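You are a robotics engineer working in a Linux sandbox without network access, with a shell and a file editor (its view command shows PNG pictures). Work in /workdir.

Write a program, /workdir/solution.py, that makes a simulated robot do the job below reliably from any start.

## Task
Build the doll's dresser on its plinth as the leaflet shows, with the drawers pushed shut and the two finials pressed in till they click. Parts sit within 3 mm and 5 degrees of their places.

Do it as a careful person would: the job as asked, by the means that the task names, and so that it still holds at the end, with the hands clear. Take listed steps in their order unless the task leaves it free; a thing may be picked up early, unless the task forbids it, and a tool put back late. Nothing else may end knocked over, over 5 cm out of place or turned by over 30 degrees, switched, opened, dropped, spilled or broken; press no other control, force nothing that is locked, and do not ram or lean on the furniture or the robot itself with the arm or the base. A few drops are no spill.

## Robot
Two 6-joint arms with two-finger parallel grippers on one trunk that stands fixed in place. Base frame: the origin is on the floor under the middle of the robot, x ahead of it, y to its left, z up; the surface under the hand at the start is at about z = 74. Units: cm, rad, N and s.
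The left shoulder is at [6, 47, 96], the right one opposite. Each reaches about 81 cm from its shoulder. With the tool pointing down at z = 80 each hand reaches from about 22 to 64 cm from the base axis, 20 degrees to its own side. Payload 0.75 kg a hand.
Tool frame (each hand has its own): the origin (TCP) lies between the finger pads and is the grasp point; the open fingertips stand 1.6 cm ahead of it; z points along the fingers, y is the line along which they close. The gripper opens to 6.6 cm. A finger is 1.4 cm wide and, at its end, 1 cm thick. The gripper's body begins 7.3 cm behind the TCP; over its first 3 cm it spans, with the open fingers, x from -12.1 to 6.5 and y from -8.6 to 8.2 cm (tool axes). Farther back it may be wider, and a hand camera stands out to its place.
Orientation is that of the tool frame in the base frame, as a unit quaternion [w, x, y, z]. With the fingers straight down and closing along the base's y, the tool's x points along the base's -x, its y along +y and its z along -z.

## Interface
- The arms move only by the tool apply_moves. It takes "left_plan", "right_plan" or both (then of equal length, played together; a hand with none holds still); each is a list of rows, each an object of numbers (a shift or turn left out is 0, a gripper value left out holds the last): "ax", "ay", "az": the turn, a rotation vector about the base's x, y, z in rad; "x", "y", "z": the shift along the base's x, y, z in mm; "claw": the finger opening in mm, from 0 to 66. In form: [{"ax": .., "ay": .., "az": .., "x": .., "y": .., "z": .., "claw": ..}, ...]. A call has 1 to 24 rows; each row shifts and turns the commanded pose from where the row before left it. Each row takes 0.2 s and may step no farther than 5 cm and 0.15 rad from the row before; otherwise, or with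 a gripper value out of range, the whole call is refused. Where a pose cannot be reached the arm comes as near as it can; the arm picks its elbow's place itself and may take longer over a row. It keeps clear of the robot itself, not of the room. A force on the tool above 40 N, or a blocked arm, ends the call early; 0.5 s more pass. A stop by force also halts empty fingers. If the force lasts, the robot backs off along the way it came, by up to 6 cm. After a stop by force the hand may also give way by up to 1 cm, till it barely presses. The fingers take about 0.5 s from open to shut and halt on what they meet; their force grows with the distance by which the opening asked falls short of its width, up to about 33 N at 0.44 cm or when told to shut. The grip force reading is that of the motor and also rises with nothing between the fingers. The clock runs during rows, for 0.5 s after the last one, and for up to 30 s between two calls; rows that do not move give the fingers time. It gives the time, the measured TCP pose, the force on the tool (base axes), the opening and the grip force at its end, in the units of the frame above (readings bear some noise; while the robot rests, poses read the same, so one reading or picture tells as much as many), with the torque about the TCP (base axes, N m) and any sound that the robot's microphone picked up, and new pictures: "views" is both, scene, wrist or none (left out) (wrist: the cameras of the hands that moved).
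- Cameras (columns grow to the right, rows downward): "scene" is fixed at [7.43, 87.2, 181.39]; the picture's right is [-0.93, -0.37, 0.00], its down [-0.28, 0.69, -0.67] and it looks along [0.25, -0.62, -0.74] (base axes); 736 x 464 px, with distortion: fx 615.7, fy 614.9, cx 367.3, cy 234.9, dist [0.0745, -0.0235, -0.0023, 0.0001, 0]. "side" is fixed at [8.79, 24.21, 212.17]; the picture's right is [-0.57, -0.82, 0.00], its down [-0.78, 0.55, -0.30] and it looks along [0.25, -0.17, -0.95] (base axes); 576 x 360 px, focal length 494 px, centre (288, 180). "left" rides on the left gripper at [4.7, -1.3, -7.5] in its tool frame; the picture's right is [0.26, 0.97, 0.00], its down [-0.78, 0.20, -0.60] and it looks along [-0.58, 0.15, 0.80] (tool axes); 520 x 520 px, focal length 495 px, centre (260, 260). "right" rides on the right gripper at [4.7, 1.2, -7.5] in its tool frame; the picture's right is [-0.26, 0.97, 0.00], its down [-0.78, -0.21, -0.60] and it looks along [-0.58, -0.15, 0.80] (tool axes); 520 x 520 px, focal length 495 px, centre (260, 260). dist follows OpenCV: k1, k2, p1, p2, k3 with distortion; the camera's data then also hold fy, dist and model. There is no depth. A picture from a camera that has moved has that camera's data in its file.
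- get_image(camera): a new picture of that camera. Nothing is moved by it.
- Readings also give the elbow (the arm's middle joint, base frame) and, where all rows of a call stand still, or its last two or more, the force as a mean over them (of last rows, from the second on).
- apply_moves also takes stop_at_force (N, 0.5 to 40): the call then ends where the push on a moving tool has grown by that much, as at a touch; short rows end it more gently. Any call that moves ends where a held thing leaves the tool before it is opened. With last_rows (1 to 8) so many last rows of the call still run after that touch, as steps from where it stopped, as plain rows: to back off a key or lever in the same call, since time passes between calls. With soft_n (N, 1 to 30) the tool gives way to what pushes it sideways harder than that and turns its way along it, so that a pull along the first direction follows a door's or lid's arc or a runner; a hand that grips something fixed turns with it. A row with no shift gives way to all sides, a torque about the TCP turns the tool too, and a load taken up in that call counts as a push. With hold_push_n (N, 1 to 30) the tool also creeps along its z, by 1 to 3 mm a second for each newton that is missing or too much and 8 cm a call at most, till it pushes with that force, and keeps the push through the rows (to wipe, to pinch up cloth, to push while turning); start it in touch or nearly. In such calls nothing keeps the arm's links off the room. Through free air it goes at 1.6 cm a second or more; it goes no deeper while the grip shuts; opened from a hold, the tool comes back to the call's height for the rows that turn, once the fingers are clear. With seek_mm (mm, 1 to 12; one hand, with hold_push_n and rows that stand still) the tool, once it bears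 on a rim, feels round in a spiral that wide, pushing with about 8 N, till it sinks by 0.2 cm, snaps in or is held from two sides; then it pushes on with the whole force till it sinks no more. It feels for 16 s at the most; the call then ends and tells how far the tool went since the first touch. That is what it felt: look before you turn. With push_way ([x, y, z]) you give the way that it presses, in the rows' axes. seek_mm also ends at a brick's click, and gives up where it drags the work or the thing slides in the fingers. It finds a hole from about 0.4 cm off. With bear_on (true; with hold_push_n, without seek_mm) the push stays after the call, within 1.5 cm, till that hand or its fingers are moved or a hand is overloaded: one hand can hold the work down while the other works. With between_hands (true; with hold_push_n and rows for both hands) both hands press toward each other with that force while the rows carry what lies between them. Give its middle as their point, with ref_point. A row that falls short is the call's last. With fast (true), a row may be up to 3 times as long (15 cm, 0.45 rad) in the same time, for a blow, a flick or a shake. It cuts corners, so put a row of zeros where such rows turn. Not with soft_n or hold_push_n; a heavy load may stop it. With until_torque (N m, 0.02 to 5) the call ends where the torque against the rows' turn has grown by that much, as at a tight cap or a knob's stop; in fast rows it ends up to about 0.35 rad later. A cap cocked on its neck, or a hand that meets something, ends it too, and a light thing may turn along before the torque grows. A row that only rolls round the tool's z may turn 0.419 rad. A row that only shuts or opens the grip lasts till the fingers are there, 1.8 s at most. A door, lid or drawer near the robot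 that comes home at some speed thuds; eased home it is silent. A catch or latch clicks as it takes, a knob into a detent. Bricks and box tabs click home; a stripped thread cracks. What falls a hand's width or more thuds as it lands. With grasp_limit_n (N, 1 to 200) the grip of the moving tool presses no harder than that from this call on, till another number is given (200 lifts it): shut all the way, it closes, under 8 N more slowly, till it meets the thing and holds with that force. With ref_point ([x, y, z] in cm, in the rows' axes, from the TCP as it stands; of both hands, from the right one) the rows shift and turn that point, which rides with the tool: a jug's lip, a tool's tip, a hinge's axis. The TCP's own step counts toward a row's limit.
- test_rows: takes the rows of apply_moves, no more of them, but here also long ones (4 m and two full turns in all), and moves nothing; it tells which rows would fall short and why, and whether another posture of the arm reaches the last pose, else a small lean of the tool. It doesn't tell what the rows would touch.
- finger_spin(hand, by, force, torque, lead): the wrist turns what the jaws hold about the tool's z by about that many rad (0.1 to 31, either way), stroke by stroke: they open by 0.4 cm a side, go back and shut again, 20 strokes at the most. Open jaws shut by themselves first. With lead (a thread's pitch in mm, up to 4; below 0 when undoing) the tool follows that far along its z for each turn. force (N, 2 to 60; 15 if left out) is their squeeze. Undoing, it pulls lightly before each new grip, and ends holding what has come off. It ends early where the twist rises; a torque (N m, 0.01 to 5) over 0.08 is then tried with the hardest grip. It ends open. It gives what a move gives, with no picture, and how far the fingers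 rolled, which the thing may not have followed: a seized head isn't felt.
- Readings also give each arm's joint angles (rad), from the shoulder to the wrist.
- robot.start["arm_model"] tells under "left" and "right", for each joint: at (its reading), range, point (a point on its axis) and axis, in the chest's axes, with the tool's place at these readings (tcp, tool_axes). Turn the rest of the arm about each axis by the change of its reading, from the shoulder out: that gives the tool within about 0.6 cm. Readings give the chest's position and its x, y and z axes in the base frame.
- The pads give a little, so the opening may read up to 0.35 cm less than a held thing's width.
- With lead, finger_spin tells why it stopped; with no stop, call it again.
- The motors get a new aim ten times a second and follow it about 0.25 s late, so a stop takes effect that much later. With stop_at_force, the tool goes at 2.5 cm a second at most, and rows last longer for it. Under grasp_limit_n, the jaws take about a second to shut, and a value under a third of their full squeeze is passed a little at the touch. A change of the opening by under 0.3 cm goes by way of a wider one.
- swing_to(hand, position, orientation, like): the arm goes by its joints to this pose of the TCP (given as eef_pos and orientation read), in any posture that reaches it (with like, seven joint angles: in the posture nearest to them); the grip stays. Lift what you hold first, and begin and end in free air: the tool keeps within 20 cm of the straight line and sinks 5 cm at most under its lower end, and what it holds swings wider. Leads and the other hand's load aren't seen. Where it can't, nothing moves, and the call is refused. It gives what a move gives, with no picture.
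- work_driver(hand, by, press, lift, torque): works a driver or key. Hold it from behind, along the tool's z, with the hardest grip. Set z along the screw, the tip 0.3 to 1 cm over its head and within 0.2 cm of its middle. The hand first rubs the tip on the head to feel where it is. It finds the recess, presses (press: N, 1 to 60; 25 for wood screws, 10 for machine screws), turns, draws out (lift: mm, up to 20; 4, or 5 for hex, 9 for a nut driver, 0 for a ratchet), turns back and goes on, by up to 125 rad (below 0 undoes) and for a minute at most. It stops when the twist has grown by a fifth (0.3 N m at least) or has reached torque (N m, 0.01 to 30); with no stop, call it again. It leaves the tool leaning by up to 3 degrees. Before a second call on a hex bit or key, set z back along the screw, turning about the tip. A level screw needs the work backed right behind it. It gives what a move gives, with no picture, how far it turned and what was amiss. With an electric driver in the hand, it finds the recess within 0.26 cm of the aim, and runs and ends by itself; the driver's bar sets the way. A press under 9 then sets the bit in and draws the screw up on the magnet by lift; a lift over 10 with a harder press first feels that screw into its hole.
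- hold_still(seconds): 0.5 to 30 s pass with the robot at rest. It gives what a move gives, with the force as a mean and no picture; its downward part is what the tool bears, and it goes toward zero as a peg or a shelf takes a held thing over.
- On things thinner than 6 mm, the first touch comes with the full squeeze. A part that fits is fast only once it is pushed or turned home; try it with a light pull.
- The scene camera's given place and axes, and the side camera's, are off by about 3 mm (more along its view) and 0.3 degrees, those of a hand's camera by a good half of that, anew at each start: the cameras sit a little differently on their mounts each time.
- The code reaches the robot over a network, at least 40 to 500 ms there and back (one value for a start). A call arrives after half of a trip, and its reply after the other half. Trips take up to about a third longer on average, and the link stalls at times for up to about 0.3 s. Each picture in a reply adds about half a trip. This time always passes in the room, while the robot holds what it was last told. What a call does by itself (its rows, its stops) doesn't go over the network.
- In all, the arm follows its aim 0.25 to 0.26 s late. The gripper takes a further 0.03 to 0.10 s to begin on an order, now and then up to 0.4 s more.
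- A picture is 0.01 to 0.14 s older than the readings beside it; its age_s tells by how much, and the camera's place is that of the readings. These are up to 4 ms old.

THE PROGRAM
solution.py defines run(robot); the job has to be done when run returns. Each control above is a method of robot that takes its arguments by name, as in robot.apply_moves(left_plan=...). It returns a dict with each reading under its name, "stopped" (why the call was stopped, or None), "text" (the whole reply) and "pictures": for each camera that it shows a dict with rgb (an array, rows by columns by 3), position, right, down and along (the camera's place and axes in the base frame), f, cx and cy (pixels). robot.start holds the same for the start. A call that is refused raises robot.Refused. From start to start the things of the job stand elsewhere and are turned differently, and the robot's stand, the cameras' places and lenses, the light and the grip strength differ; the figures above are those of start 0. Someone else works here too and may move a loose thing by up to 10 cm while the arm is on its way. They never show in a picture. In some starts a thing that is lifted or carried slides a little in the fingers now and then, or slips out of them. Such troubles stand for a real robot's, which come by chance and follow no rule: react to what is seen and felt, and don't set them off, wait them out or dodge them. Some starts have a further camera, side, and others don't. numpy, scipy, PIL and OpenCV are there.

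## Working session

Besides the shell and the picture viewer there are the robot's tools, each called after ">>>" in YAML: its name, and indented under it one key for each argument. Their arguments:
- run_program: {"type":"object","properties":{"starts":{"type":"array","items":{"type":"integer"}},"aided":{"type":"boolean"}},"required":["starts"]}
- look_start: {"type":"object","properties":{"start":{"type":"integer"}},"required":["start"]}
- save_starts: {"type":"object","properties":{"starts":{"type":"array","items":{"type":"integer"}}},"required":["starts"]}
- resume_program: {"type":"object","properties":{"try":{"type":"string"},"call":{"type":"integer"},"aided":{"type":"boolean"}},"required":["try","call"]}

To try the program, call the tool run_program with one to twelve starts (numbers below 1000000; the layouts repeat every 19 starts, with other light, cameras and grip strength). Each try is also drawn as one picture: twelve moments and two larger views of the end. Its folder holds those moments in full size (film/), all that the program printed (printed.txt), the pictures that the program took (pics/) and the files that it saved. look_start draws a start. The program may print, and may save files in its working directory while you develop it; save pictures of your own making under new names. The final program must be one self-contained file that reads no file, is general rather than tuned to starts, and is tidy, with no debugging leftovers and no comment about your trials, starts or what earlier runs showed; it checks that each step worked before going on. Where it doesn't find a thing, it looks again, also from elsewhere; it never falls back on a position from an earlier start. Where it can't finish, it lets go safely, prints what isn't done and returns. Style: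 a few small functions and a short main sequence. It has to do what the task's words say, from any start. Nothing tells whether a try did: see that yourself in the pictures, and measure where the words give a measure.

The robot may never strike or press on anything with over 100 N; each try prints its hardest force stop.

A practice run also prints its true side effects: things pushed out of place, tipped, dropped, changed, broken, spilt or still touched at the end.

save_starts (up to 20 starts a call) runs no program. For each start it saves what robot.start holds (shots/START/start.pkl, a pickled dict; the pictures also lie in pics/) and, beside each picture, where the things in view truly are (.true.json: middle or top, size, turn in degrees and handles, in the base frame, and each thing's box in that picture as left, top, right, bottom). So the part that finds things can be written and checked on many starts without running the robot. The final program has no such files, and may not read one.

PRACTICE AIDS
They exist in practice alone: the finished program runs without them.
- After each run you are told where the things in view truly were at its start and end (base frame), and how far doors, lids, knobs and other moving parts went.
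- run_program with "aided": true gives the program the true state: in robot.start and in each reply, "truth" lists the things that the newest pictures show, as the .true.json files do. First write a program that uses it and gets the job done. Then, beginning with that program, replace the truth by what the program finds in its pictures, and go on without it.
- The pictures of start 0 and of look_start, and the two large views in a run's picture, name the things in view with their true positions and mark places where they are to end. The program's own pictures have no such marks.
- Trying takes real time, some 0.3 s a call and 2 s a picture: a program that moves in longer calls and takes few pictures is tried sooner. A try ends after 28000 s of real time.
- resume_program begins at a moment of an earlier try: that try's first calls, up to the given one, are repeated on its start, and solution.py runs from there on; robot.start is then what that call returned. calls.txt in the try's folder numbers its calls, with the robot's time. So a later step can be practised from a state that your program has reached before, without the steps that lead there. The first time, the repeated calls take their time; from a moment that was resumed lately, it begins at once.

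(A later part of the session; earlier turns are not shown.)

```bash
cd /workdir && cat src/f_cell.py
```

```text
# ---------------------------------------------------------------- finding things

HEEL = np.array([1.9, 0, 1.4])
RESTS = [turn(X, a) for a in (0, 180, 90, -90)] + [turn(Y, a) for a in (90, -90)]


def resting_poses(shape, yaw_step):
    """The ways in which a part can lie on the mat, at the origin."""
    for rest in RESTS[-1:] if shape.is_round else RESTS:
        corners = place(rest, shape.starts)
        height = -corners[:, 2].min()
        foot = np.ptp(corners[corners[:, 2] < .05 - height], axis=0)
        if foot[:2].max() > height and (foot[:2].min() > height or np.ptp(corners[:, 2]) < 1.5):
            yield from (shift(z=height) @ turn(Z, yaw) @ rest for yaw in range(0, 360, yaw_step))


def on_mat(point, margin=0):
    return (abs(point[..., :2] - (-6, 0)) < np.add((15, 34), margin)).all()


def edge_gaps(rgb, usable):
    """For 16 bearings, how far each pixel is from an edge of the picture that has this bearing."""
    logs = 100 * np.log(cv2.GaussianBlur(np.float32(rgb), (0, 0), .8) + 25)
    dx, dy = cv2.Sobel(logs, -1, 1, 0), cv2.Sobel(logs, -1, 0, 1)
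    edges = (cv2.Canny(np.int16(dx), np.int16(dy), 25, 50, L2gradient=True) > 0) & usable
    doubled = np.arctan2(2 * (dx * dy).sum(2), (dx * dx - dy * dy).sum(2))
    return np.array([cv2.distanceTransform(np.uint8(~edges | (np.cos(doubled - k * np.pi / 8) < .85)), cv2.DIST_L2, 3)
                     for k in range(16)])


class Misfit:
    """The colours and edges in a view that the known things do not explain."""

    def __init__(self, view, things):
        drawing = draw(view, things)
        self.view, self.near, self.usable = view, drawing.near, (drawing.face > 0) & ~drawing.hidden
        self.actual, expected = tint(cv2.blur(view.rgb, (2, 2))), tint(drawing.colours)[drawing.face]
        names = np.array([str(thing.name) for thing in things])[drawing.owners]
        mat, table, leaflet = [self.usable & (names == name)[drawing.face] for name in ("mat", "table", "leaflet")]
        for ground in [ground for ground in (mat, table, leaflet) if ground.sum() > 8000]:
            expected[ground] += np.median((self.actual - expected)[ground], axis=0).clip(-.25, .25)
        self.error = np.where(self.usable, np.minimum(np.square(self.actual - expected).sum(2), .25), 0)
        self.gaps = edge_gaps(view.rgb, self.usable)
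        known = edge_gaps(np.nan_to_num(drawing.colours, nan=150)[drawing.face], self.usable) * ~leaflet
        self.news = np.clip(known / 3 - .5, .15, 1)

    def sight(self, local):
        """The rows and columns of points before the camera, and whether no known thing hides them."""
        at = self.view.pixels(np.maximum(local, np.float32((-np.inf, -np.inf, 1)))) + .5
        x, y = np.moveaxis(at.clip(0, self.view.size - 1).astype(int), -1, 0)
        inside = (at > 0).all(-1) & (at < self.view.size).all(-1) & (local[..., 2] > 5)
        return y, x, inside & self.usable[y, x] & (self.near[y, x] * (local[..., 2] - .3) < 1)

    def suspicion(self, points):
        """How likely it is that these points belong to an unknown thing."""
        y, x, shown = self.sight(place(inv(self.view.camera.where), points))
        edges = cv2.blur(np.float32(((self.gaps == 0) & (self.news == 1)).any(0)), (15, 15))
        return .002 + shown * np.square(4 * cv2.blur(self.error, (9, 9)) + 2 * edges)[y, x]

    def explained(self, on_faces, on_edges, poses, slack):
        """How much a part would explain in each of the poses; its edges may lie off by slack pixels."""
        M, f = inv(self.view.camera.where) @ poses, self.view.f
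        (points, areas, colours), (marks, normals, stretches), turns = on_faces, on_edges, pose(axes=M[:, :3, :3])
        local = place(M, points)
        y, x, shown = self.sight(local)
        pixels = np.maximum(-(place(turns, areas) * local).sum(2), 0) / np.maximum(local[..., 2], 1) ** 3 * f * f
        by_colour = self.error[y, x] - np.minimum(np.square(self.actual[y, x] - tint(colours)).sum(2) / 2, .25)
        total = (by_colour * pixels * shown).sum(1) / 4
        local, way = place(M, marks), place(turns, stretches)
        y, x, shown = self.sight(local)
        depth = np.maximum(local[..., 2:], 1)
        way = (way[..., :2] - local[..., :2] * way[..., 2:] / depth) / depth * f
        bearing = np.round(np.arctan2(way[..., 0], -way[..., 1]) * 16 / np.pi).astype(int) % 16
        by_edge = np.maximum(1 - self.gaps[bearing, y, x] / slack, 0) * self.news[bearing, y, x] - .2
        return total + 1.5 * (by_edge * norm(way, axis=2) * shown * ((place(turns, normals) * local).sum(2) < 0)).sum(1)


class Hunt:
    """Seeks, among all the poses in which a part can have come to rest, those that best explain some views."""
    GRID = np.moveaxis(np.mgrid[-27:11:.5, -44:44:.5, -2.5:22:.5], 0, -1)

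    def __init__(self, cell):
        self.misfits = [Misfit(view, cell.scenery() + cell.keep_off[1:]) for view in cell.views]
        points = self.GRID.reshape(-1, 3)
        self.free = room(points[:, None], 0, cell.obstacles(), 6).reshape(self.GRID.shape[:3])
        suspicion = np.prod([misfit.suspicion(points) for misfit in self.misfits], 0)
        self.spots = points[lots(suspicion * (self.free.ravel() > 0) * (6 - self.free.ravel()), 16000)]

    def merits(self, shape, poses, count=400, slack=4):
        """What each pose explains, less for sticking in known things and for hovering."""
        on_faces, on_edges = shape.on_faces(count), shape.on_edges(count)
        cells = (place(poses, np.vstack([on_faces[0][::2], on_edges[0][::2]])) - self.GRID[0, 0, 0]) * 2 + .5
        gaps = self.free[tuple(np.moveaxis(cells.clip(0, np.subtract(self.free.shape, 1)).astype(int), -1, 0))]
        explained = sum(misfit.explained(on_faces, on_edges, poses, slack) for misfit in self.misfits)
        return np.maximum(explained, 0) * np.exp(-4 * np.maximum(-gaps, 0).mean(1) - .3 * np.maximum(gaps.min(1) - .3, 0))

    def best_poses(self, shape, upright):
        """The three best of many random poses, after each has been bettered by ever smaller random steps."""
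        def allowed(T):
            T = T.reshape(-1, 4, 4)
            return pose(T[:, :3, 3] * (1, 1, 0) - shape.low * Z, rotation(Z, np.arctan2(T[:, 1, 0], T[:, 0, 0]))) if upright else T

        count, rounds = len(self.spots), 8 if upright else 16
        poses = turn(Z, dice.uniform(0, 360, count)) @ dice.choice(RESTS[:1] * 2 + RESTS, count)
        poses[::2, :3, :3] = Rotation.random(count // 2, random_state=dice).as_matrix()
        poses = allowed(pose(self.spots) @ poses @ pose(-.7 * dice.choice(shape.points, count)))
        merits = self.merits(shape, poses, 60, 20)
        for kept, size in zip(np.geomspace(20 * rounds, 20, rounds).astype(int), np.geomspace(.8, .06, rounds)):
            poses = poses[np.argsort(-merits)[:kept]]
            steps = dice.normal(0, size, (26 * kept, 6)) * (1, 1, 1, .25, .25, .25) * (dice.random((26 * kept, 6)) < .6)
            poses = allowed(np.hstack([poses[:, None] @ shape.flips, moved(poses.repeat(26, 0), steps).reshape(kept, 26, 4, 4)]))
            merits = self.merits(shape, poses, int(80 / size ** .5), 3 + 15 * size).reshape(kept, 30)
            poses, merits = poses[30 * np.arange(kept) + merits.argmax(1)], merits.max(1)
        best = []
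        for T in poses[np.argsort(-merits)]:
            if all(abs(step_to(T @ flip, other) * (1, 1, 1, 5, 5, 5)).max() > .7 for other in best for flip in shape.flips):
                best.append(T)
        return best[:3]

    def borne_out(self, part):
        return self.merits(part.shape, part.pose[None]) > part.edges_in_view * (.3 if part.shape.is_round else 2)


def find_kit(picture):
    """The kit's frame in the robot's, from the green mat and what is fixed on it, or None."""
    given, height = camera_pose(picture), 76.5
    view = View(picture, Thing("camera", given))
    grid = np.moveaxis(np.mgrid[0:110:.5, -80:80:.5, height:height + 1][..., 0], 0, -1)
    from_above = cv2.remap(view.rgb, np.float32(view.project(grid)), None, cv2.INTER_LINEAR)
    redness, yellowness = np.moveaxis(tint(from_above), -1, 0)
    green = np.float32((redness < -.12) & (yellowness > -.12) & (from_above[..., 1] > 35))
    outline, options = np.moveaxis(np.mgrid[-42:42:.5, -42:42:.5, 0:1][..., 0], 0, -1), []
    for yaw in range(-45, 46):
        beyond = (abs(place(shift(6) @ turn(Z, -yaw), outline.reshape(-1, 3))[:, :2]) - (15, 34)).max(1)
        fits = cv2.matchTemplate(green, np.float32((beyond < 0) - 1. * ((beyond > 0) & (beyond < 3))).reshape(168, 168), cv2.TM_CCORR)
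        options.append((fits.max(), yaw, *np.unravel_index(fits.argmax(), fits.shape)))
    _, yaw, row, column = max(options)
    view.camera.expect(inv(shift(*grid[row + 84, column + 84]) @ turn(Z, yaw)) @ given, spread(2, 2, 2, .01, .01, .03))
    things = [Thing(name, np.eye(4)) for name in ("mat", "table")] + [Thing(name, shift(*at)) for name, *at in HOLDERS]
    _, in_view, found = fit([view], things, [view.camera], ((8, 6), (4, 3), (3,)))
    kit = given @ inv(view.camera.pose)
    if found > .4 * in_view:
        return pose(kit[:3, 3], rotation(Z, np.arctan2(kit[1, 0], kit[0, 0])))


class Cell:
    """The arms and all that is known to be around them."""

    def __init__(self, robot, kit):
        self.robot, self.setbacks, self.views, self.clues = robot, 0, [], []
        self.arms = left, right = [Arm(robot, name, kit) for name in ("left", "right")]
        left.other, right.other = right, left
        self.fixtures = [Thing(name, np.eye(4)) for name in ("mat", "table")]
        self.keep_off = [Thing("platform", inv(kit)), Thing("leaflet", shift(11, 0, -1.8) @ turn(Y, 30))]
        self.parts = [Thing(name, shift(*at), IN_HOLDER) for name, *at in HOLDERS]
        self.parts[0].goal, self.parts[0].doubt = self.parts[0].pose, IN_PLACE

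    @property
    def lost(self):
        return sorted(KIT - collections.Counter(part.name for part in self.parts))

    @property
    def held(self):
        return [part for part in self.parts if part.holder]

    @property
    def open_steps(self):
        return [step for step in STEPS if not self.built(step)]

    def built(self, step):
        return next((part for part in self.parts if np.array_equal(part.goal, step.goal)), None)

    def load(self, arm):
        return next((part for part in self.parts if part.holder is arm), None)

    def scenery(self, but=None):
        return self.fixtures + [part for part in self.parts if part is not but] + [p for arm in self.arms for p in arm.parts()]

    def obstacles(self, but=None):
        return self.fixtures + self.keep_off + [part for part in self.parts if part is not but and not part.holder]

    def photo(self, arm):
        return View(self.robot.get_image(camera=arm.name)["pictures"][arm.name], arm.camera)

    def look(self, *arms):
        """Corrects the arms and the parts by new pictures of these arms' cameras."""
        self.study([self.photo(arm) for arm in arms])

    def study(self, views):
        self.views, loaded_last = views, sorted(views, key=lambda view: bool(self.load(view.camera.holder)))
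        for count, view in enumerate(loaded_last):
            self.align(view, loaded_last[:count] if self.load(view.camera.holder) else [])
        for arm, doubt in zip(self.arms, fit(views, self.scenery(), self.arms + self.parts, together=self.sway()).doubts):
            arm.home, arm.doubt = arm.error, doubt + .02 * DRIFT
        for view in views:
            self.tell_colours(view)

    def sway(self):
        """The likely step of the arms and the parts when a held part, if it is in touch, tips the dresser back."""
        standing = [part for part in self.parts if part.goal is not None and part.name != "plinth"]
        touched = any(room(place(part.where, part.shape.points)[None], 0, standing) < .25 for part in self.held)
        steps = [np.r_[np.cross(Y, part.home[:3, 3] - HEEL), Y] * (part in standing) for part in self.parts]
        return .03 * touched * np.concatenate([np.zeros(18), *steps])

    def align(self, view, onlookers):
        """Lays the drawing on a picture by the arm that took it, and on those that show what this arm holds;
        from several beginnings if it fits poorly."""
        arm, things, options = view.camera.holder, self.scenery(), []
        steps = [rough_aim(view, things, arm), np.zeros(9), *dice.multivariate_normal(np.zeros(9), 1.5 * arm.doubt, 10)]
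        for error in arm.error + np.array(steps):
            arm.nudge(error - arm.error)
            _, in_view, found = fit([view, *onlookers], things, [arm], ((14, 8), (4, 3)))
            options.append((2.5 * found - in_view - 2 * arm.from_home() @ inv(arm.doubt) @ arm.from_home(), arm.error))
            if found > .65 * in_view:
                break
        arm.nudge(max(options, key=lambda option: option[0])[1] - arm.error)

    def tell_colours(self, view):
        """Names each loose drawer by the colour that its front has shown so far."""
        things, (redness, yellowness) = self.scenery(), np.moveaxis(tint(view.rgb), -1, 0)
        drawing, votes = draw(view, things), np.int8(redness > .55) - (yellowness < -.3)
        for index, part in enumerate(things):
            if part.name in DRAWERS and part.goal is None and part.seen:
                front = np.flatnonzero(drawing.owners == index)[:6]
                part.redness += votes[np.isin(drawing.face, front) & ~drawing.hidden].sum()
                part.name = DRAWERS[int(part.redness < 0)] if abs(part.redness) > 20 else part.name

    def calibrate(self, view):
        """Finds how a hand's camera sits on its mount, by the fingertips in its picture."""
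        camera, fingers, options = view.camera, view.camera.holder.parts(), []
        fingers[0].doubt = fingers[1].doubt = IN_PLACE
        for x, y in itertools.product((0, -.25, .25), repeat=2):
            camera.pose = camera.home @ shift(x, y)
            doubts, in_view, found = fit([view], fingers, [camera])
            options.append((3 * found - in_view, camera.pose, doubts[0]))
        _, camera.pose, camera.doubt = max(options, key=lambda option: option[0])

    def fitting(self, views, candidates, but=None):
        """Lays the edges of candidates for a part on the pictures', and sorts them, the best first."""
        for part in candidates:
            fit(views, self.scenery(but) + [part], [part], ((10, 6), (4, 3)))
        return sorted(candidates, key=lambda part: -part.merit)

    def finds(self, hunt, names, upright):
        """Parts of these kinds that the last pictures seem to show, the best first."""
        poses = [(name, T @ flip) for name in sorted(names) for T in hunt.best_poses(SHAPES[name], upright) for flip in SHAPES[name].flips]
        candidates = [Thing(name, T, ON_MAT if upright else ASTRAY) for name, T in poses
                      if T[2, 2] > 0 or not (upright or "shelf" in name)]
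        return [part for part in self.fitting(self.views, candidates) if part.clearly_seen and hunt.borne_out(part)]

    def search(self):
        """Looks in the last pictures for the lost parts: first for drawers that stand on the mat, then for anything
        that has fallen anyhow. That takes two pictures; what needs a closer look is noted as a clue."""
        while self.lost:
            hunt, names = Hunt(self), set(self.lost)
            found = (self.finds(hunt, names & set(DRAWERS), True) or self.finds(hunt, names, False))[:1]
            if not found or found[0].doubt is ASTRAY and len(self.views) < 2:
                self.clues += [part.pose[:3, 3] for part in found]
                return
            found[0].expect(found[0].pose, ON_MAT)
            self.parts += found
            for view in self.views:
                self.tell_colours(view)

    def forget(self, parts):
        self.parts = [part for part in self.parts if part not in parts]
        self.clues += [part.where[:3, 3] * (1, 1, .6) for part in parts]

    def seek(self, parts):
        """Takes parts for lost, and looks for them in the last pictures."""
        self.forget(parts)
        if parts:
            self.search()
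```

```bash
cd /workdir && cat src/h_plan.py; cat dev/log.py; cat ed.py
```

```text
# ---------------------------------------------------------------- choosing grips

def pinch(axis, width, xs, ys, zs, cost=0):
    """Places at which a part may be pinched along an axis, its width there, and what such a grip costs."""
    return [(axis, width, spot, cost) for spot in itertools.product(xs, ys, zs)]


def both(*values):
    return sorted({sign * value for value in values for sign in (1, -1)})


PINCHES = {
    "cupboard side": pinch(Y, .6, (-1.2, 0, 1.2), [0], both(1.2, 2.3)) + pinch(X, 4.5, [0], [0], both(1.5), 2)
    + pinch(X, 4.5, [0], both(.45), both(1.5), 4),
    "rack side": pinch(Y, .6, both(0, .3), [0], (-2.5, .15, 2.7)) + pinch(X, 2.4, [0], [0], (-2.5, .15, 2.8), 2)
    + pinch(X, 2.4, [0], both(.45), (-2.5, .15, 2.8), 4),
    "drawer shelf": pinch(X, 4.5, [0], both(1.5, 1.8, 2.1, 4.4, 4.8), [0]) + pinch(X, 4.5, [0], both(3.1), [.45], 1.5),
    "worktop": pinch(X, 5.8, [0], both(0, 1.5, 4.7, 6), [0]) + pinch(X, 5.8, [0], both(0, 3, 4.5), [.3], .5)
    + pinch(X, 5.8, [0], both(0, 4.5), [-.3], 2),
    "cornice": pinch(X, 3.7, [0], both(0, 1.5, 4.7, 6), [0]) + pinch(X, 3.7, [0], both(0, 1.5, 3, 4.5, 6), [.3], .5)
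    + pinch(X, 3.7, [0], both(0, 4.5), [-.3], 2),
    "plate shelf": pinch(X, 2.4, [0], both(0, 1.5, 4.8), [0]) + pinch(Z, .6, [-.9], both(0, 1.5, 3), [0], .3)
    + pinch(Z, .6, [-.5], both(0, 1.5, 3), [0]) + pinch(X, 2.4, [0], both(0, 4.8), [.45], 3),
    "back panel": pinch(X, .5, [0], both(0, 3.8), both(6.8)) + pinch(X, .5, [0], both(3.8), both(3)),
    **dict.fromkeys(DRAWERS, pinch(Y, 5.5, (-1.2, -.7, .6), [0], (-.3, .5)) + pinch(X, 4.5, [.65], both(1.9), (-.3, .5), .5)),
    "finial": pinch(Y, 1.4, [0], [0], [.05]) + pinch(Y, 1.4, [0], [0], [.3], 1) + pinch(Y, 1.4, [0], [0], [.55], 2),
}
PAD = np.array([0, 0, 1.])
BACK_OFF, PUT_DOWN_COST, HANDOVER_COST = 3.5, 3, 3

Grips = collections.namedtuple("Grips", "tool width cost")
Berth = collections.namedtuple("Berth", "pose way length")
Leg = collections.namedtuple("Leg", "arm tool width")
Plan = collections.namedtuple("Plan", "cost part leg then")


def clear_of(width):
    return np.minimum(width + 1, OPEN)


def spins(name):
    """The turns about its own axis that leave a part looking the same."""
    return turn(Z, np.arange(0, 360, 20 if name == "finial" else 360))


def skew(name, tool):
    """The turn that would lay the fingers flat on a part, for poses of the tool in the part's frame."""
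    return np.cross(tool[..., :3, 1], np.round(tool[..., :3, 1])) * (name != "finial")


@functools.cache
def grips_for(name, askew):
    """The tool's poses in the part's frame at which the fingers can pinch it, squarely or also askew."""
    found, leans = [], [(np.eye(3), 0)]
    if askew and name == "back panel":
        leans += [(rotation(axis, angle), 3) for axis in (Y, Z) for angle in (-.13, .13)]
    elif askew:
        lengthwise = np.eye(3)[(SHAPES[name].high - SHAPES[name].low).argmax()]
        leans += [(rotation(lengthwise, angle), 2 + 10 * abs(angle)) for angle in both(.12, .24, .3, .35)]
    for axis, width, spot, cost in PINCHES[name]:
        for side, angle, (lean, more) in itertools.product((1, -1), np.radians(range(0, 360, 6)), leans):
            along = rotation(axis, angle) @ np.roll(axis, 1)
            T = pose(spot, lean @ np.c_[np.cross(side * axis, along), side * axis, along]) @ shift(*-PAD)
            found.append((T, width, cost + more + .06 * norm(spot)))
    tool, width, cost = map(np.array, zip(*found))
    in_tool = place(inv(tool), SHAPES[name].points)
    depth = np.where(abs(in_tool[..., 0]) < 2, -in_tool[..., 2], 0).max(1).clip(0)
    return Grips(tool[depth < 4.5], width[depth < 4.5], (cost + .1 * depth)[depth < 4.5])


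def grips_and_start(cell, part, berth, askew):
    """The grips on a part, and what each costs each arm to begin with; a held part has its present grip alone."""
    grips, turns = grips_for(part.name, askew), spins(part.name)
    grips = grips._replace(cost=grips.cost + cell.setbacks * dice.random(len(grips.cost)))
    if part.holder:
        grips = Grips(*[np.concatenate([column, [now]]) for column, now in zip(grips, (inv(part.pose), part.width, 0))])
    present = np.tile(np.arange(len(grips.tool)) == len(grips.tool) - 1, len(turns))
    grips = Grips((turns[:, None] @ grips.tool).reshape(-1, 4, 4), *np.tile(grips[1:], len(turns)))
    if part.holder:
        return grips, {arm: np.where(present & (arm is part.holder), 0, np.inf) for arm in cell.arms}
    return grips, {arm: berth_costs(arm, part.name, berth, grips, cell.obstacles(but=part)) for arm in cell.arms}


def however_spun(part, costs):
    count = len(spins(part.name))
    return {arm: np.tile(cost.reshape(count, -1).min(0), count) for arm, cost in costs.items()}


def berth_costs(arm, name, berth, grips, things=None, among=True, opening=OPEN):
    """What each grip costs for taking a part from a berth or bringing it there; without things, by reach alone."""
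    cost, tried = np.full(len(grips.tool), np.inf), np.flatnonzero(np.broadcast_to(among, len(grips.tool)))
    tried = tried[np.isfinite(strain(arm.solve(berth.pose @ grips.tool[tried])))]
    at, width = berth.pose @ grips.tool[tried], grips.width[tried]
    visits = [(at @ shift(z=-BACK_OFF), np.maximum(opening, clear_of(width))), (at @ shift(z=-1.5), clear_of(width)), (at, clear_of(width))]
    visits += [(shift(*-berth.way * berth.length * share) @ at, width) for share in (.3, .6, 1)]
    q = arm.solve(np.array([T for T, _ in visits]))
    looking_up = np.maximum((at @ arm.camera.pose)[:, 2, 2] + .4, 0)
    cost[tried] = strain(q).max(0) + looking_up + arm.dislike(at) + np.where(np.ptp(np.nan_to_num(q), axis=0).max(1) < 1.5, 0, np.inf)
    for k in (2, 0, 5, 1, 3, 4) if things else ():
        left = np.isfinite(cost[tried])
        gaps = room_for_arm(arm, q[k, left], visits[k][1][left], things + [Thing(name, berth.pose)] * (k < 3))
        cost[tried[left]] += tightness(gaps, -.2, .6) / 2 + 2 * (gaps < .03)
    return cost


def free_spots(cell, part, liking):
    """The three spots of the mat with most room and liking."""
    spots = np.array([(x, y, 1) for x in range(-17, 6) for y in range(-30, 31)], float)
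    holders = SHAPES["mat"].boxes[1:]
    space = norm(np.maximum(abs(spots[:, None] - holders.mean(2)) - np.ptp(holders, axis=2) / 2, 0), axis=2).min(1)
    merit = np.minimum(space, room(spots[:, None], 0, cell.obstacles(but=part)[2:], 7)) + liking(spots)
    for _ in range(3):
        spot = spots[merit.argmax()]
        merit[norm(spots - spot, axis=1) < 6] = -np.inf
        yield spot[:2]


def free_berths(cell, part, spots):
    """The poses in which the part could be laid down at these spots."""
    things = cell.obstacles(but=part)
    for spot, rest in itertools.product(spots, resting_poses(part.shape, 30)):
        points = np.maximum(place(shift(*spot) @ rest, part.shape.points), (-np.inf, -np.inf, .6))[None]
        if on_mat(points, -.5) and room(points, 0, things[:2]) > .5 and room(points, 0, things[2:]) > 1.4:
            yield Berth(shift(*spot) @ rest, -Z, 3.5)


def handover_costs(giver, taker, grips, given, taken):
    """What it costs for the two hands to hold the part at once, for each pair of grips."""
    balls = [hand_balls(arm, grips.tool[which], clear_of(grips.width[which])) for arm, which in ((giver, given), (taker, taken))]
    facing = grips.tool[given, :3, 2] @ grips.tool[taken, :3, 2].T
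    return HANDOVER_COST + tightness(ball_gaps(*balls), 1.2, 3.5) + np.where(facing < .5, abs(facing + .2), np.inf)


def one_more_leg(cell, part, grips, to_go, so_far, berths):
    """The cost to the goal of each arm and grip, if the part is regripped once more, and how that is done."""
    costs = {arm: np.full(len(grips.tool), np.inf) for arm in cell.arms}
    how = {arm: np.full(len(grips.tool), None) for arm in cell.arms}

    def offer(arm, cost, ways):
        for index in np.flatnonzero(cost + grips.cost < costs[arm]):
            costs[arm][index], how[arm][index] = cost[index] + grips.cost[index], ways(index)

    for giver in cell.arms:
        taker, given = giver.other, np.flatnonzero(np.isfinite(so_far[giver]))
        taken = np.argsort(to_go[taker])[:min(400, np.isfinite(to_go[taker]).sum())]
        if len(given) and len(taken) and part.name != "finial":
            pairs = np.full((len(grips.tool), len(taken)), np.inf)
            for some in np.array_split(given, len(given) // 100 + 1):
                pairs[some] = handover_costs(giver, taker, grips, some, taken) + to_go[taker][taken]
            best = taken[pairs.argmin(1)]
            offer(giver, pairs.min(1), lambda index: Leg(taker, grips.tool[best[index]], grips.width[best[index]]))

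    def by_way_of(berth, things):
        downward = (berth.pose @ grips.tool)[:, 2, 2] < -.3
        onward = min((berth_costs(arm, part.name, berth, grips, things, downward & np.isfinite(to_go[arm])) + to_go[arm]).min()
                     for arm in cell.arms)
        return {arm: PUT_DOWN_COST + onward + berth_costs(
            arm, part.name, berth, grips, things, downward & np.isfinite(so_far[arm] + onward)) for arm in cell.arms}

    hopes = [min((cost + so_far[arm]).min() for arm, cost in by_way_of(berth, None).items()) for berth in berths]
    for k in np.argsort(hopes)[:min(12, np.isfinite(hopes).sum())]:
        for arm, cost in by_way_of(berths[k], cell.obstacles(but=part)).items():
            offer(arm, cost, lambda index: berths[k])
    return costs, how


def way_up(part):
    return Berth(part.where, -Z, max(2.2, 3.5 - place(part.where, part.shape.starts)[:, 2].min()))


def way_out(part, step):
    """The berth in which a part lies: it comes out of the dresser as it went in, and else upward."""
    offset = part.where[:3, 3] - step.goal[:3, 3]
    if norm(np.cross(offset, step.way)) < .8 and -offset @ step.way < step.gates[0]:
        return Berth(part.where, step.way, step.gates[0] + 1 + offset @ step.way)
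    return way_up(part)


def plan(cell, part, step, askew=False):
    """The cheapest way of a part to its goal: the grip to begin with, and what to do with it:
    a Leg to hand it over to, a Berth to lay it in, or None to fit it in."""
    grips, so_far = grips_and_start(cell, part, way_out(part, step), askew)
    goal = Berth(shift(*-step.way * step.short) @ step.goal, step.way, step.gates[0] + 1.2 - step.short)
    off_line = norm(np.cross(place(grips.tool, PAD[None])[:, 0], step.way), axis=1)
    on_edges = (norm(skew(part.name, grips.tool), axis=1) > .06) & (grips.width > 2)
    unsteady = grips.cost + .2 * off_line + 8 * on_edges
    to_go = {arm: unsteady + berth_costs(arm, part.name, goal, grips, cell.obstacles(but=part), opening=0)
             + 2 * strain(arm.solve(shift(*-goal.way * goal.length) @ goal.pose @ grips.tool)) for arm in cell.arms}
    how, options = {arm: np.full(len(grips.tool), None) for arm in cell.arms}, []
    for legs in (1, 2, 3):
        for arm, cost in (to_go if part.holder else however_spun(part, to_go)).items():
            k = (so_far[arm] + cost).argmin()
            options.append(Plan(so_far[arm][k] + cost[k], part, Leg(arm, grips.tool[k], grips.width[k]), how[arm][k]))
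        best = min(options, key=lambda option: option.cost)
        if best.cost < 3.5 * legs + 1 or legs == 3:
            return best
        if legs == 1:
            later = however_spun(part, to_go)
            spots = free_spots(cell, part, lambda at: -.15 * np.max([norm(at - arm.base[:3, 3], axis=1) for arm in cell.arms], 0))
            berths = list(free_berths(cell, part, spots))
        else:
            anyhow = {arm: np.zeros(len(grips.tool)) for arm in cell.arms}
            later = however_spun(part, one_more_leg(cell, part, grips, later, anyhow, berths)[0])
        to_go, how = one_more_leg(cell, part, grips, later, however_spun(part, so_far), berths)


def plan_aside(cell, part):
    """The cheapest way to be rid of a part: laid down, upright if it can be, away from here and from the
    dresser's front, or else let go as it hangs from the fingers, just over the mat."""
    grips, so_far = grips_and_start(cell, part, way_up(part), False)
    spots = [*free_spots(cell, part, lambda at: np.minimum(abs(at[:, 1]), norm(at - part.where[:3, 3], axis=1)).clip(0, 16) / 2)]
    choices = [(4 * (berth.pose[2, 2] < .9), berth) for berth in free_berths(cell, part, spots)]
    for spot, yaw in itertools.product(spots, range(0, 360, 30)) if part.holder else ():
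        axes = (turn(Z, yaw) @ turn(Y, 180) @ part.pose)[:3, :3]
        T = pose((*spot, .6 - (part.shape.starts @ axes[2]).min()), axes)
        choices.append((32 - 20 * min(room(place(T, part.shape.points)[None], 0, cell.obstacles(but=part))[0], .6), Berth(T, -Z, 3.5)))
    options = [Plan(np.inf, part, None, None)]
    for (more, berth), arm in itertools.product(choices, cell.arms):
        cost = more + so_far[arm] + grips.cost + berth_costs(
            arm, part.name, berth, grips, cell.obstacles(but=part), np.isfinite(so_far[arm]))
        options.append(Plan(cost.min(), part, Leg(arm, grips.tool[cost.argmin()], grips.width[cost.argmin()]), berth))
    return min(options, key=lambda option: option.cost)


def in_the_way(cell, parts, step):
    """A loose thing on the mat without which one of these parts could be brought to its goal."""
    known = cell.parts
    lying = [thing for thing in known if thing.lying and thing not in parts]
    for thing in sorted(lying, key=lambda thing: norm(thing.where[:2, 3] - (-8, 0))):
        cell.parts = [part for part in known if part is not thing]
        cost = min(plan(cell, part, step).cost for part in parts)
        cell.parts = known
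        if np.isfinite(cost):
            return thing
import pickle, time, traceback, zlib, base64
np.set_printoptions(linewidth=220, suppress=True, precision=2)
DEV = dict(calls=0, looks=0, t=0, moves=[], truth=[])


class Spy:
    def __init__(self, robot):
        self.r, self.start, self.Refused = robot, robot.start, robot.Refused

    def __getattr__(self, name):
        if name.startswith('__') or name == 'r': raise AttributeError(name)
        def call(**k):
            reply = getattr(self.r, name)(**k)
            DEV['calls'] += 1
            DEV['t'] = reply.get('t', DEV['t'])
            if reply.get('truth'): DEV['truth'] = reply['truth']
            DEV['reply'] = reply
            if True:
                extra = [l for l in reply['text'].splitlines() if (name != 'get_image' or 'heard' in l) and not l.startswith(('left_', 'right_', 'chest', 't:', 'stops so far')) and 'joints allow' not in l]
                if extra or reply['stopped']: say('   !!', name, reply['stopped'], extra, {k: v for k, v in reply.items() if 'force' in k or 'sound' in k} if reply['stopped'] else '')
            return reply
        return call


LOG = []


def say(*a):
    line = ' '.join(map(str, (f"[{DEV['calls']} {DEV['t']:.0f}s]", *a)))
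    LOG.append(line)
    with open('log.txt', 'a') as f: f.write(line + '\n')


_print = print
def print(*a, **k):
    say('PRINT', *a)
    DEV.setdefault('printed', []).append(' '.join(map(str, a)))


def fmt(v):
    v = np.asarray(v)
    return ' '.join(f'{x * 10:+.1f}' for x in v[:3]) + ('|' + ' '.join(f'{np.degrees(x):+.1f}' for x in v[3:]) if len(v) > 3 else '')


def state_of(cell):
    robot = cell.robot
    cell.robot = None
    for a in cell.arms: a.robot = None
    ids = {id(b): i for i, b in enumerate(cell.arms)}
    def thing(t): return {k: (ids[id(v)] if k == 'holder' and v is not None else v) for k, v in t.__dict__.items()}
    out = {k: ([thing(t) for t in v] if k in ('parts', 'fixtures', 'keep_off') else v) for k, v in cell.__dict__.items() if k not in ('arms', 'views')}
    out['arms'] = [{k: (thing(v) if k == 'camera' else v) for k, v in a.__dict__.items() if k != 'other'} for a in cell.arms]
    out = pickle.dumps(out)
    cell.robot = robot
    for a in cell.arms: a.robot = robot
    return out


def cell_of(data, robot):
    d = pickle.loads(data)
    cell = Cell.__new__(Cell)
    arms = [Arm.__new__(Arm) for _ in range(2)]
    def thing(k):
        t = Thing(k['name'], k['pose']); t.__dict__.update(k)
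        if t.holder is not None: t.holder = arms[t.holder]
        for D in (ON_MAT, IN_PLACE, WOBBLY, IN_HOLDER, LET_GO, GRIPPED, ASKEW, ASTRAY):
            if t.doubt is not None and np.array_equal(D, t.doubt): t.doubt = D
        return t
    for a, k in zip(arms, d['arms']):
        a.snags = []; a.__dict__.update(k); a.camera = thing(k['camera']); a.robot = robot
    cell.__dict__.update({k: ([thing(t) for t in v] if k in ('parts', 'fixtures', 'keep_off') else v) for k, v in d.items()})
    arms[0].other, arms[1].other = arms[::-1]
    cell.arms, cell.robot, cell.setbacks, cell.views, cell.clues = arms, robot, d.get('setbacks', 0), [], d.get('clues', [])
    return cell


def true_pose(cell, part):
    names = {'worktop': 'dresser worktop', 'red drawer': 'red doll drawer', 'blue drawer': 'blue doll drawer'}
    c = [t for t in DEV['truth'] if t['name'] == names.get(part.name, part.name)]
    if not c: return ''
    kit = cell.arms[0].kit[:3, 3]
    o = np.array([54 + 5 * round((kit[0] - 54) / 5), 7.5 + 5 * round((kit[1] - 7.5) / 5), 76.5])
    t = min(c, key=lambda t: norm(np.array(t['centre']) - o - part.where[:3, 3]))
    return f" true-est {fmt(np.array(t['centre']) - o - part.where[:3, 3])} yaw {t['yaw'] + 90:.0f} tilt {t['tilt']}"


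_look, _photo, _send, _follow = Cell.look, Cell.photo, Arm.send, Arm.follow


def look(cell, *arms):
    before, tools, poses = state_of(cell), [a.where for a in arms], {id(p): p.pose for p in cell.parts}
    t0 = time.process_time()
    _look(cell, *arms)
    views = cell.views
    DEV['looks'] += 1
    pickle.dump(dict(truth=DEV['truth'], calls=DEV['calls'], before=before, after=state_of(cell), arms=[a.name for a in arms], f=[v.f for v in views],
                     jpg=[cv2.imencode('.jpg', v.rgb, [cv2.IMWRITE_JPEG_QUALITY, 95, cv2.IMWRITE_JPEG_SAMPLING_FACTOR, cv2.IMWRITE_JPEG_SAMPLING_FACTOR_444])[1] for v in views]), open(f"look{DEV['looks']:03d}.pkl", 'wb'))
    everything = cell.parts + cell.fixtures
    say(f" look{DEV['looks']}", *[f'{a.name[0]} {fmt(step_to(T, a.where))}' for a, T in zip(arms, tools)],
        f"all {sum(p.edges_found for p in everything):.0f}/{sum(p.edges_in_view for p in everything):.0f}",
        *[f'MISSED {p.name} {p.edges_found:.0f}/{p.edges_in_view:.0f}' for p in cell.parts if p.missed])
    p = DEV.get('part')
    if p in cell.parts:
        step = DEV.get('step')
        togo = f" togo {still_to_go(cell, p, step):.2f} off {fmt(step_to(step.goal, p.where))}" if step and mates(cell, step) and norm(p.where[:3, 3] - step.goal[:3, 3]) < step.gates[0] + 2 else f" at {p.where[:3, 3]} {np.degrees(step_to(np.eye(4), p.where)[3:]).round(1)}"
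        say(f"     {p.name} {p.edges_found:.0f}/{p.edges_in_view:.0f}{togo} changed {fmt(step_to(poses[id(p)], p.pose))}" + true_pose(cell, p))
        for m in cell.parts:
            if m.goal is not None and norm(m.from_home() * (1, 1, 1, 6, 6, 6)) > .17: say(f"        mate {m.name} {m.goal[:3, 3]} {m.edges_found:.0f}/{m.edges_in_view:.0f} off {fmt(m.from_home())}" + true_pose(cell, m))
    DEV['moves'].append(('look', [(a.name, a.reading, a.error, a.doubt) for a in arms]))


def follow(arm, path, force=None, opening=None, **k):
    start, trim = arm.angles, arm.trim
    _follow(arm, path, force, opening, **k)
    reply = DEV['reply']
    DEV['moves'].append(('move', arm.name, start, np.array(path), arm.order, arm.reading, arm.error, force, trim, DEV.get('phase'), reply[arm.name + '_ft_force']))
    if DEV.get('loud', 1) and DEV.get('phase') != 'travel':
        say(f"       {arm.name[0]} move {fmt(step_to(arm.tool(start), arm.tool(path[-1]))[:3])} miss {fmt(step_to(arm.tool(path[-1]), arm.where))} F {reply[arm.name + '_ft_force']} open {arm.opening}/{reply[arm.name + '_grip_force']}", '' if force is None or not force.any() else f'push {norm(force)}')
    return reply


Cell.look, Arm.follow = look, follow


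def traced(name, show=lambda *a, **k: ''):
    inner = globals()[name]
    def outer(*a, **k):
        phase, DEV['phase'] = DEV.get('phase'), name
        for x in a:
            if isinstance(x, Thing): DEV['part'] = x
        if show: say(name, show(*a, **k))
        try:
            return inner(*a, **k)
        except Mishap as e:
            say('   MISHAP in', name, e)
            raise
        finally:
            DEV['phase'] = phase
    globals()[name] = outer


def leg_text(leg):
    return f"{leg.arm.name} w{leg.width} at {place(leg.tool, PAD).round(1)} z{leg.tool[:3, 2].round(2)} cam{leg.tool[:3, 0].round(1)}"


traced('travel', None)
traced('take', lambda c, p, l, *_: f'{p.name} at {p.where[:3, 3]} {leg_text(l)}')
traced('fit_in', lambda c, p, s: f'{p.name} to {s.goal[:3, 3]}')
traced('hand_over')
traced('lay_down', lambda c, p, b, **k: f'{b.pose[:3, 3]} {b.pose[:3, :3].round(1).tolist()}')
traced('let_go')
traced('pass_gate', lambda c, p, s, g: f'{g}')
traced('put_aside')
traced('look_down_on', lambda c, x, y: f'{x} {y}')
traced('press', lambda c, p, s, f: f'{p.name} {f}')
traced('seat')
traced('shove', lambda c, p: f'{p.name} at {p.where[:3, 3]}')
traced('recover')
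traced('inspect')
traced('view_closely', lambda c, p, b=0: f'{np.round(p, 1)} {b}')
traced('study_hold')
traced('stand_clear')
_advance, _refind, _search = advance, refind, Cell.search


def advance(cell):
    step = cell.open_steps[0]
    index = [s is step for s in STEPS].index(True)
    if index != DEV.get('index'):
        pickle.dump(dict(state=state_of(cell), calls=DEV['calls'], index=index), open(f'state{index:02d}.pkl', 'wb'))
        say(f'=== STEP {index} {step.name}')
    DEV['step'], DEV['index'] = step, index
    try:
        return _advance(cell)
    finally:
        pickle.dump(DEV['moves'], open('moves.pkl', 'wb'))


def refind(cell, part, guesses, **k):
    before = part.pose, part.edges_found, part.edges_in_view
    seen = _refind(cell, part, guesses, **k)
    if part.pose is not before[0]: say(f'     REFOUND {part.name} {before[1]:.0f}/{before[2]:.0f} -> {part.edges_found:.0f}/{part.edges_in_view:.0f} by {fmt(step_to(before[0], part.pose))}' + true_pose(cell, part))
    return seen


def search(cell):
    lost, old = cell.lost, list(cell.parts)
    _search(cell)
    if lost: say('     search', lost, '->', [f'{p.name} {p.where[:3, 3]} {np.degrees(step_to(np.eye(4), p.where)[3:]).round()}{true_pose(cell, p)}' for p in cell.parts if p not in old], 'clues', np.round(cell.clues, 1).tolist())


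Cell.search = search
_run = run


def run(robot):
    t0 = time.time()
    try:
        globals().get('dev_run', _run)(Spy(robot))
    except Exception:
        print(traceback.format_exc()[-900:])
    pickle.dump(DEV['moves'], open('moves.pkl', 'wb'))
    say('real', round(time.time() - t0), 'cpu', round(time.process_time()))
    _print(LOG[-1], 'step', DEV.get('index'), '|', ' | '.join(DEV.get('printed', []))[-500:])
def sub(f,a,b,n=1):
    f='/workdir/'+f; s=open(f).read(); assert s.count(a)>=1,(f,a); open(f,'w').write(s.replace(a,b) if n==0 else s.replace(a,b,n))
```

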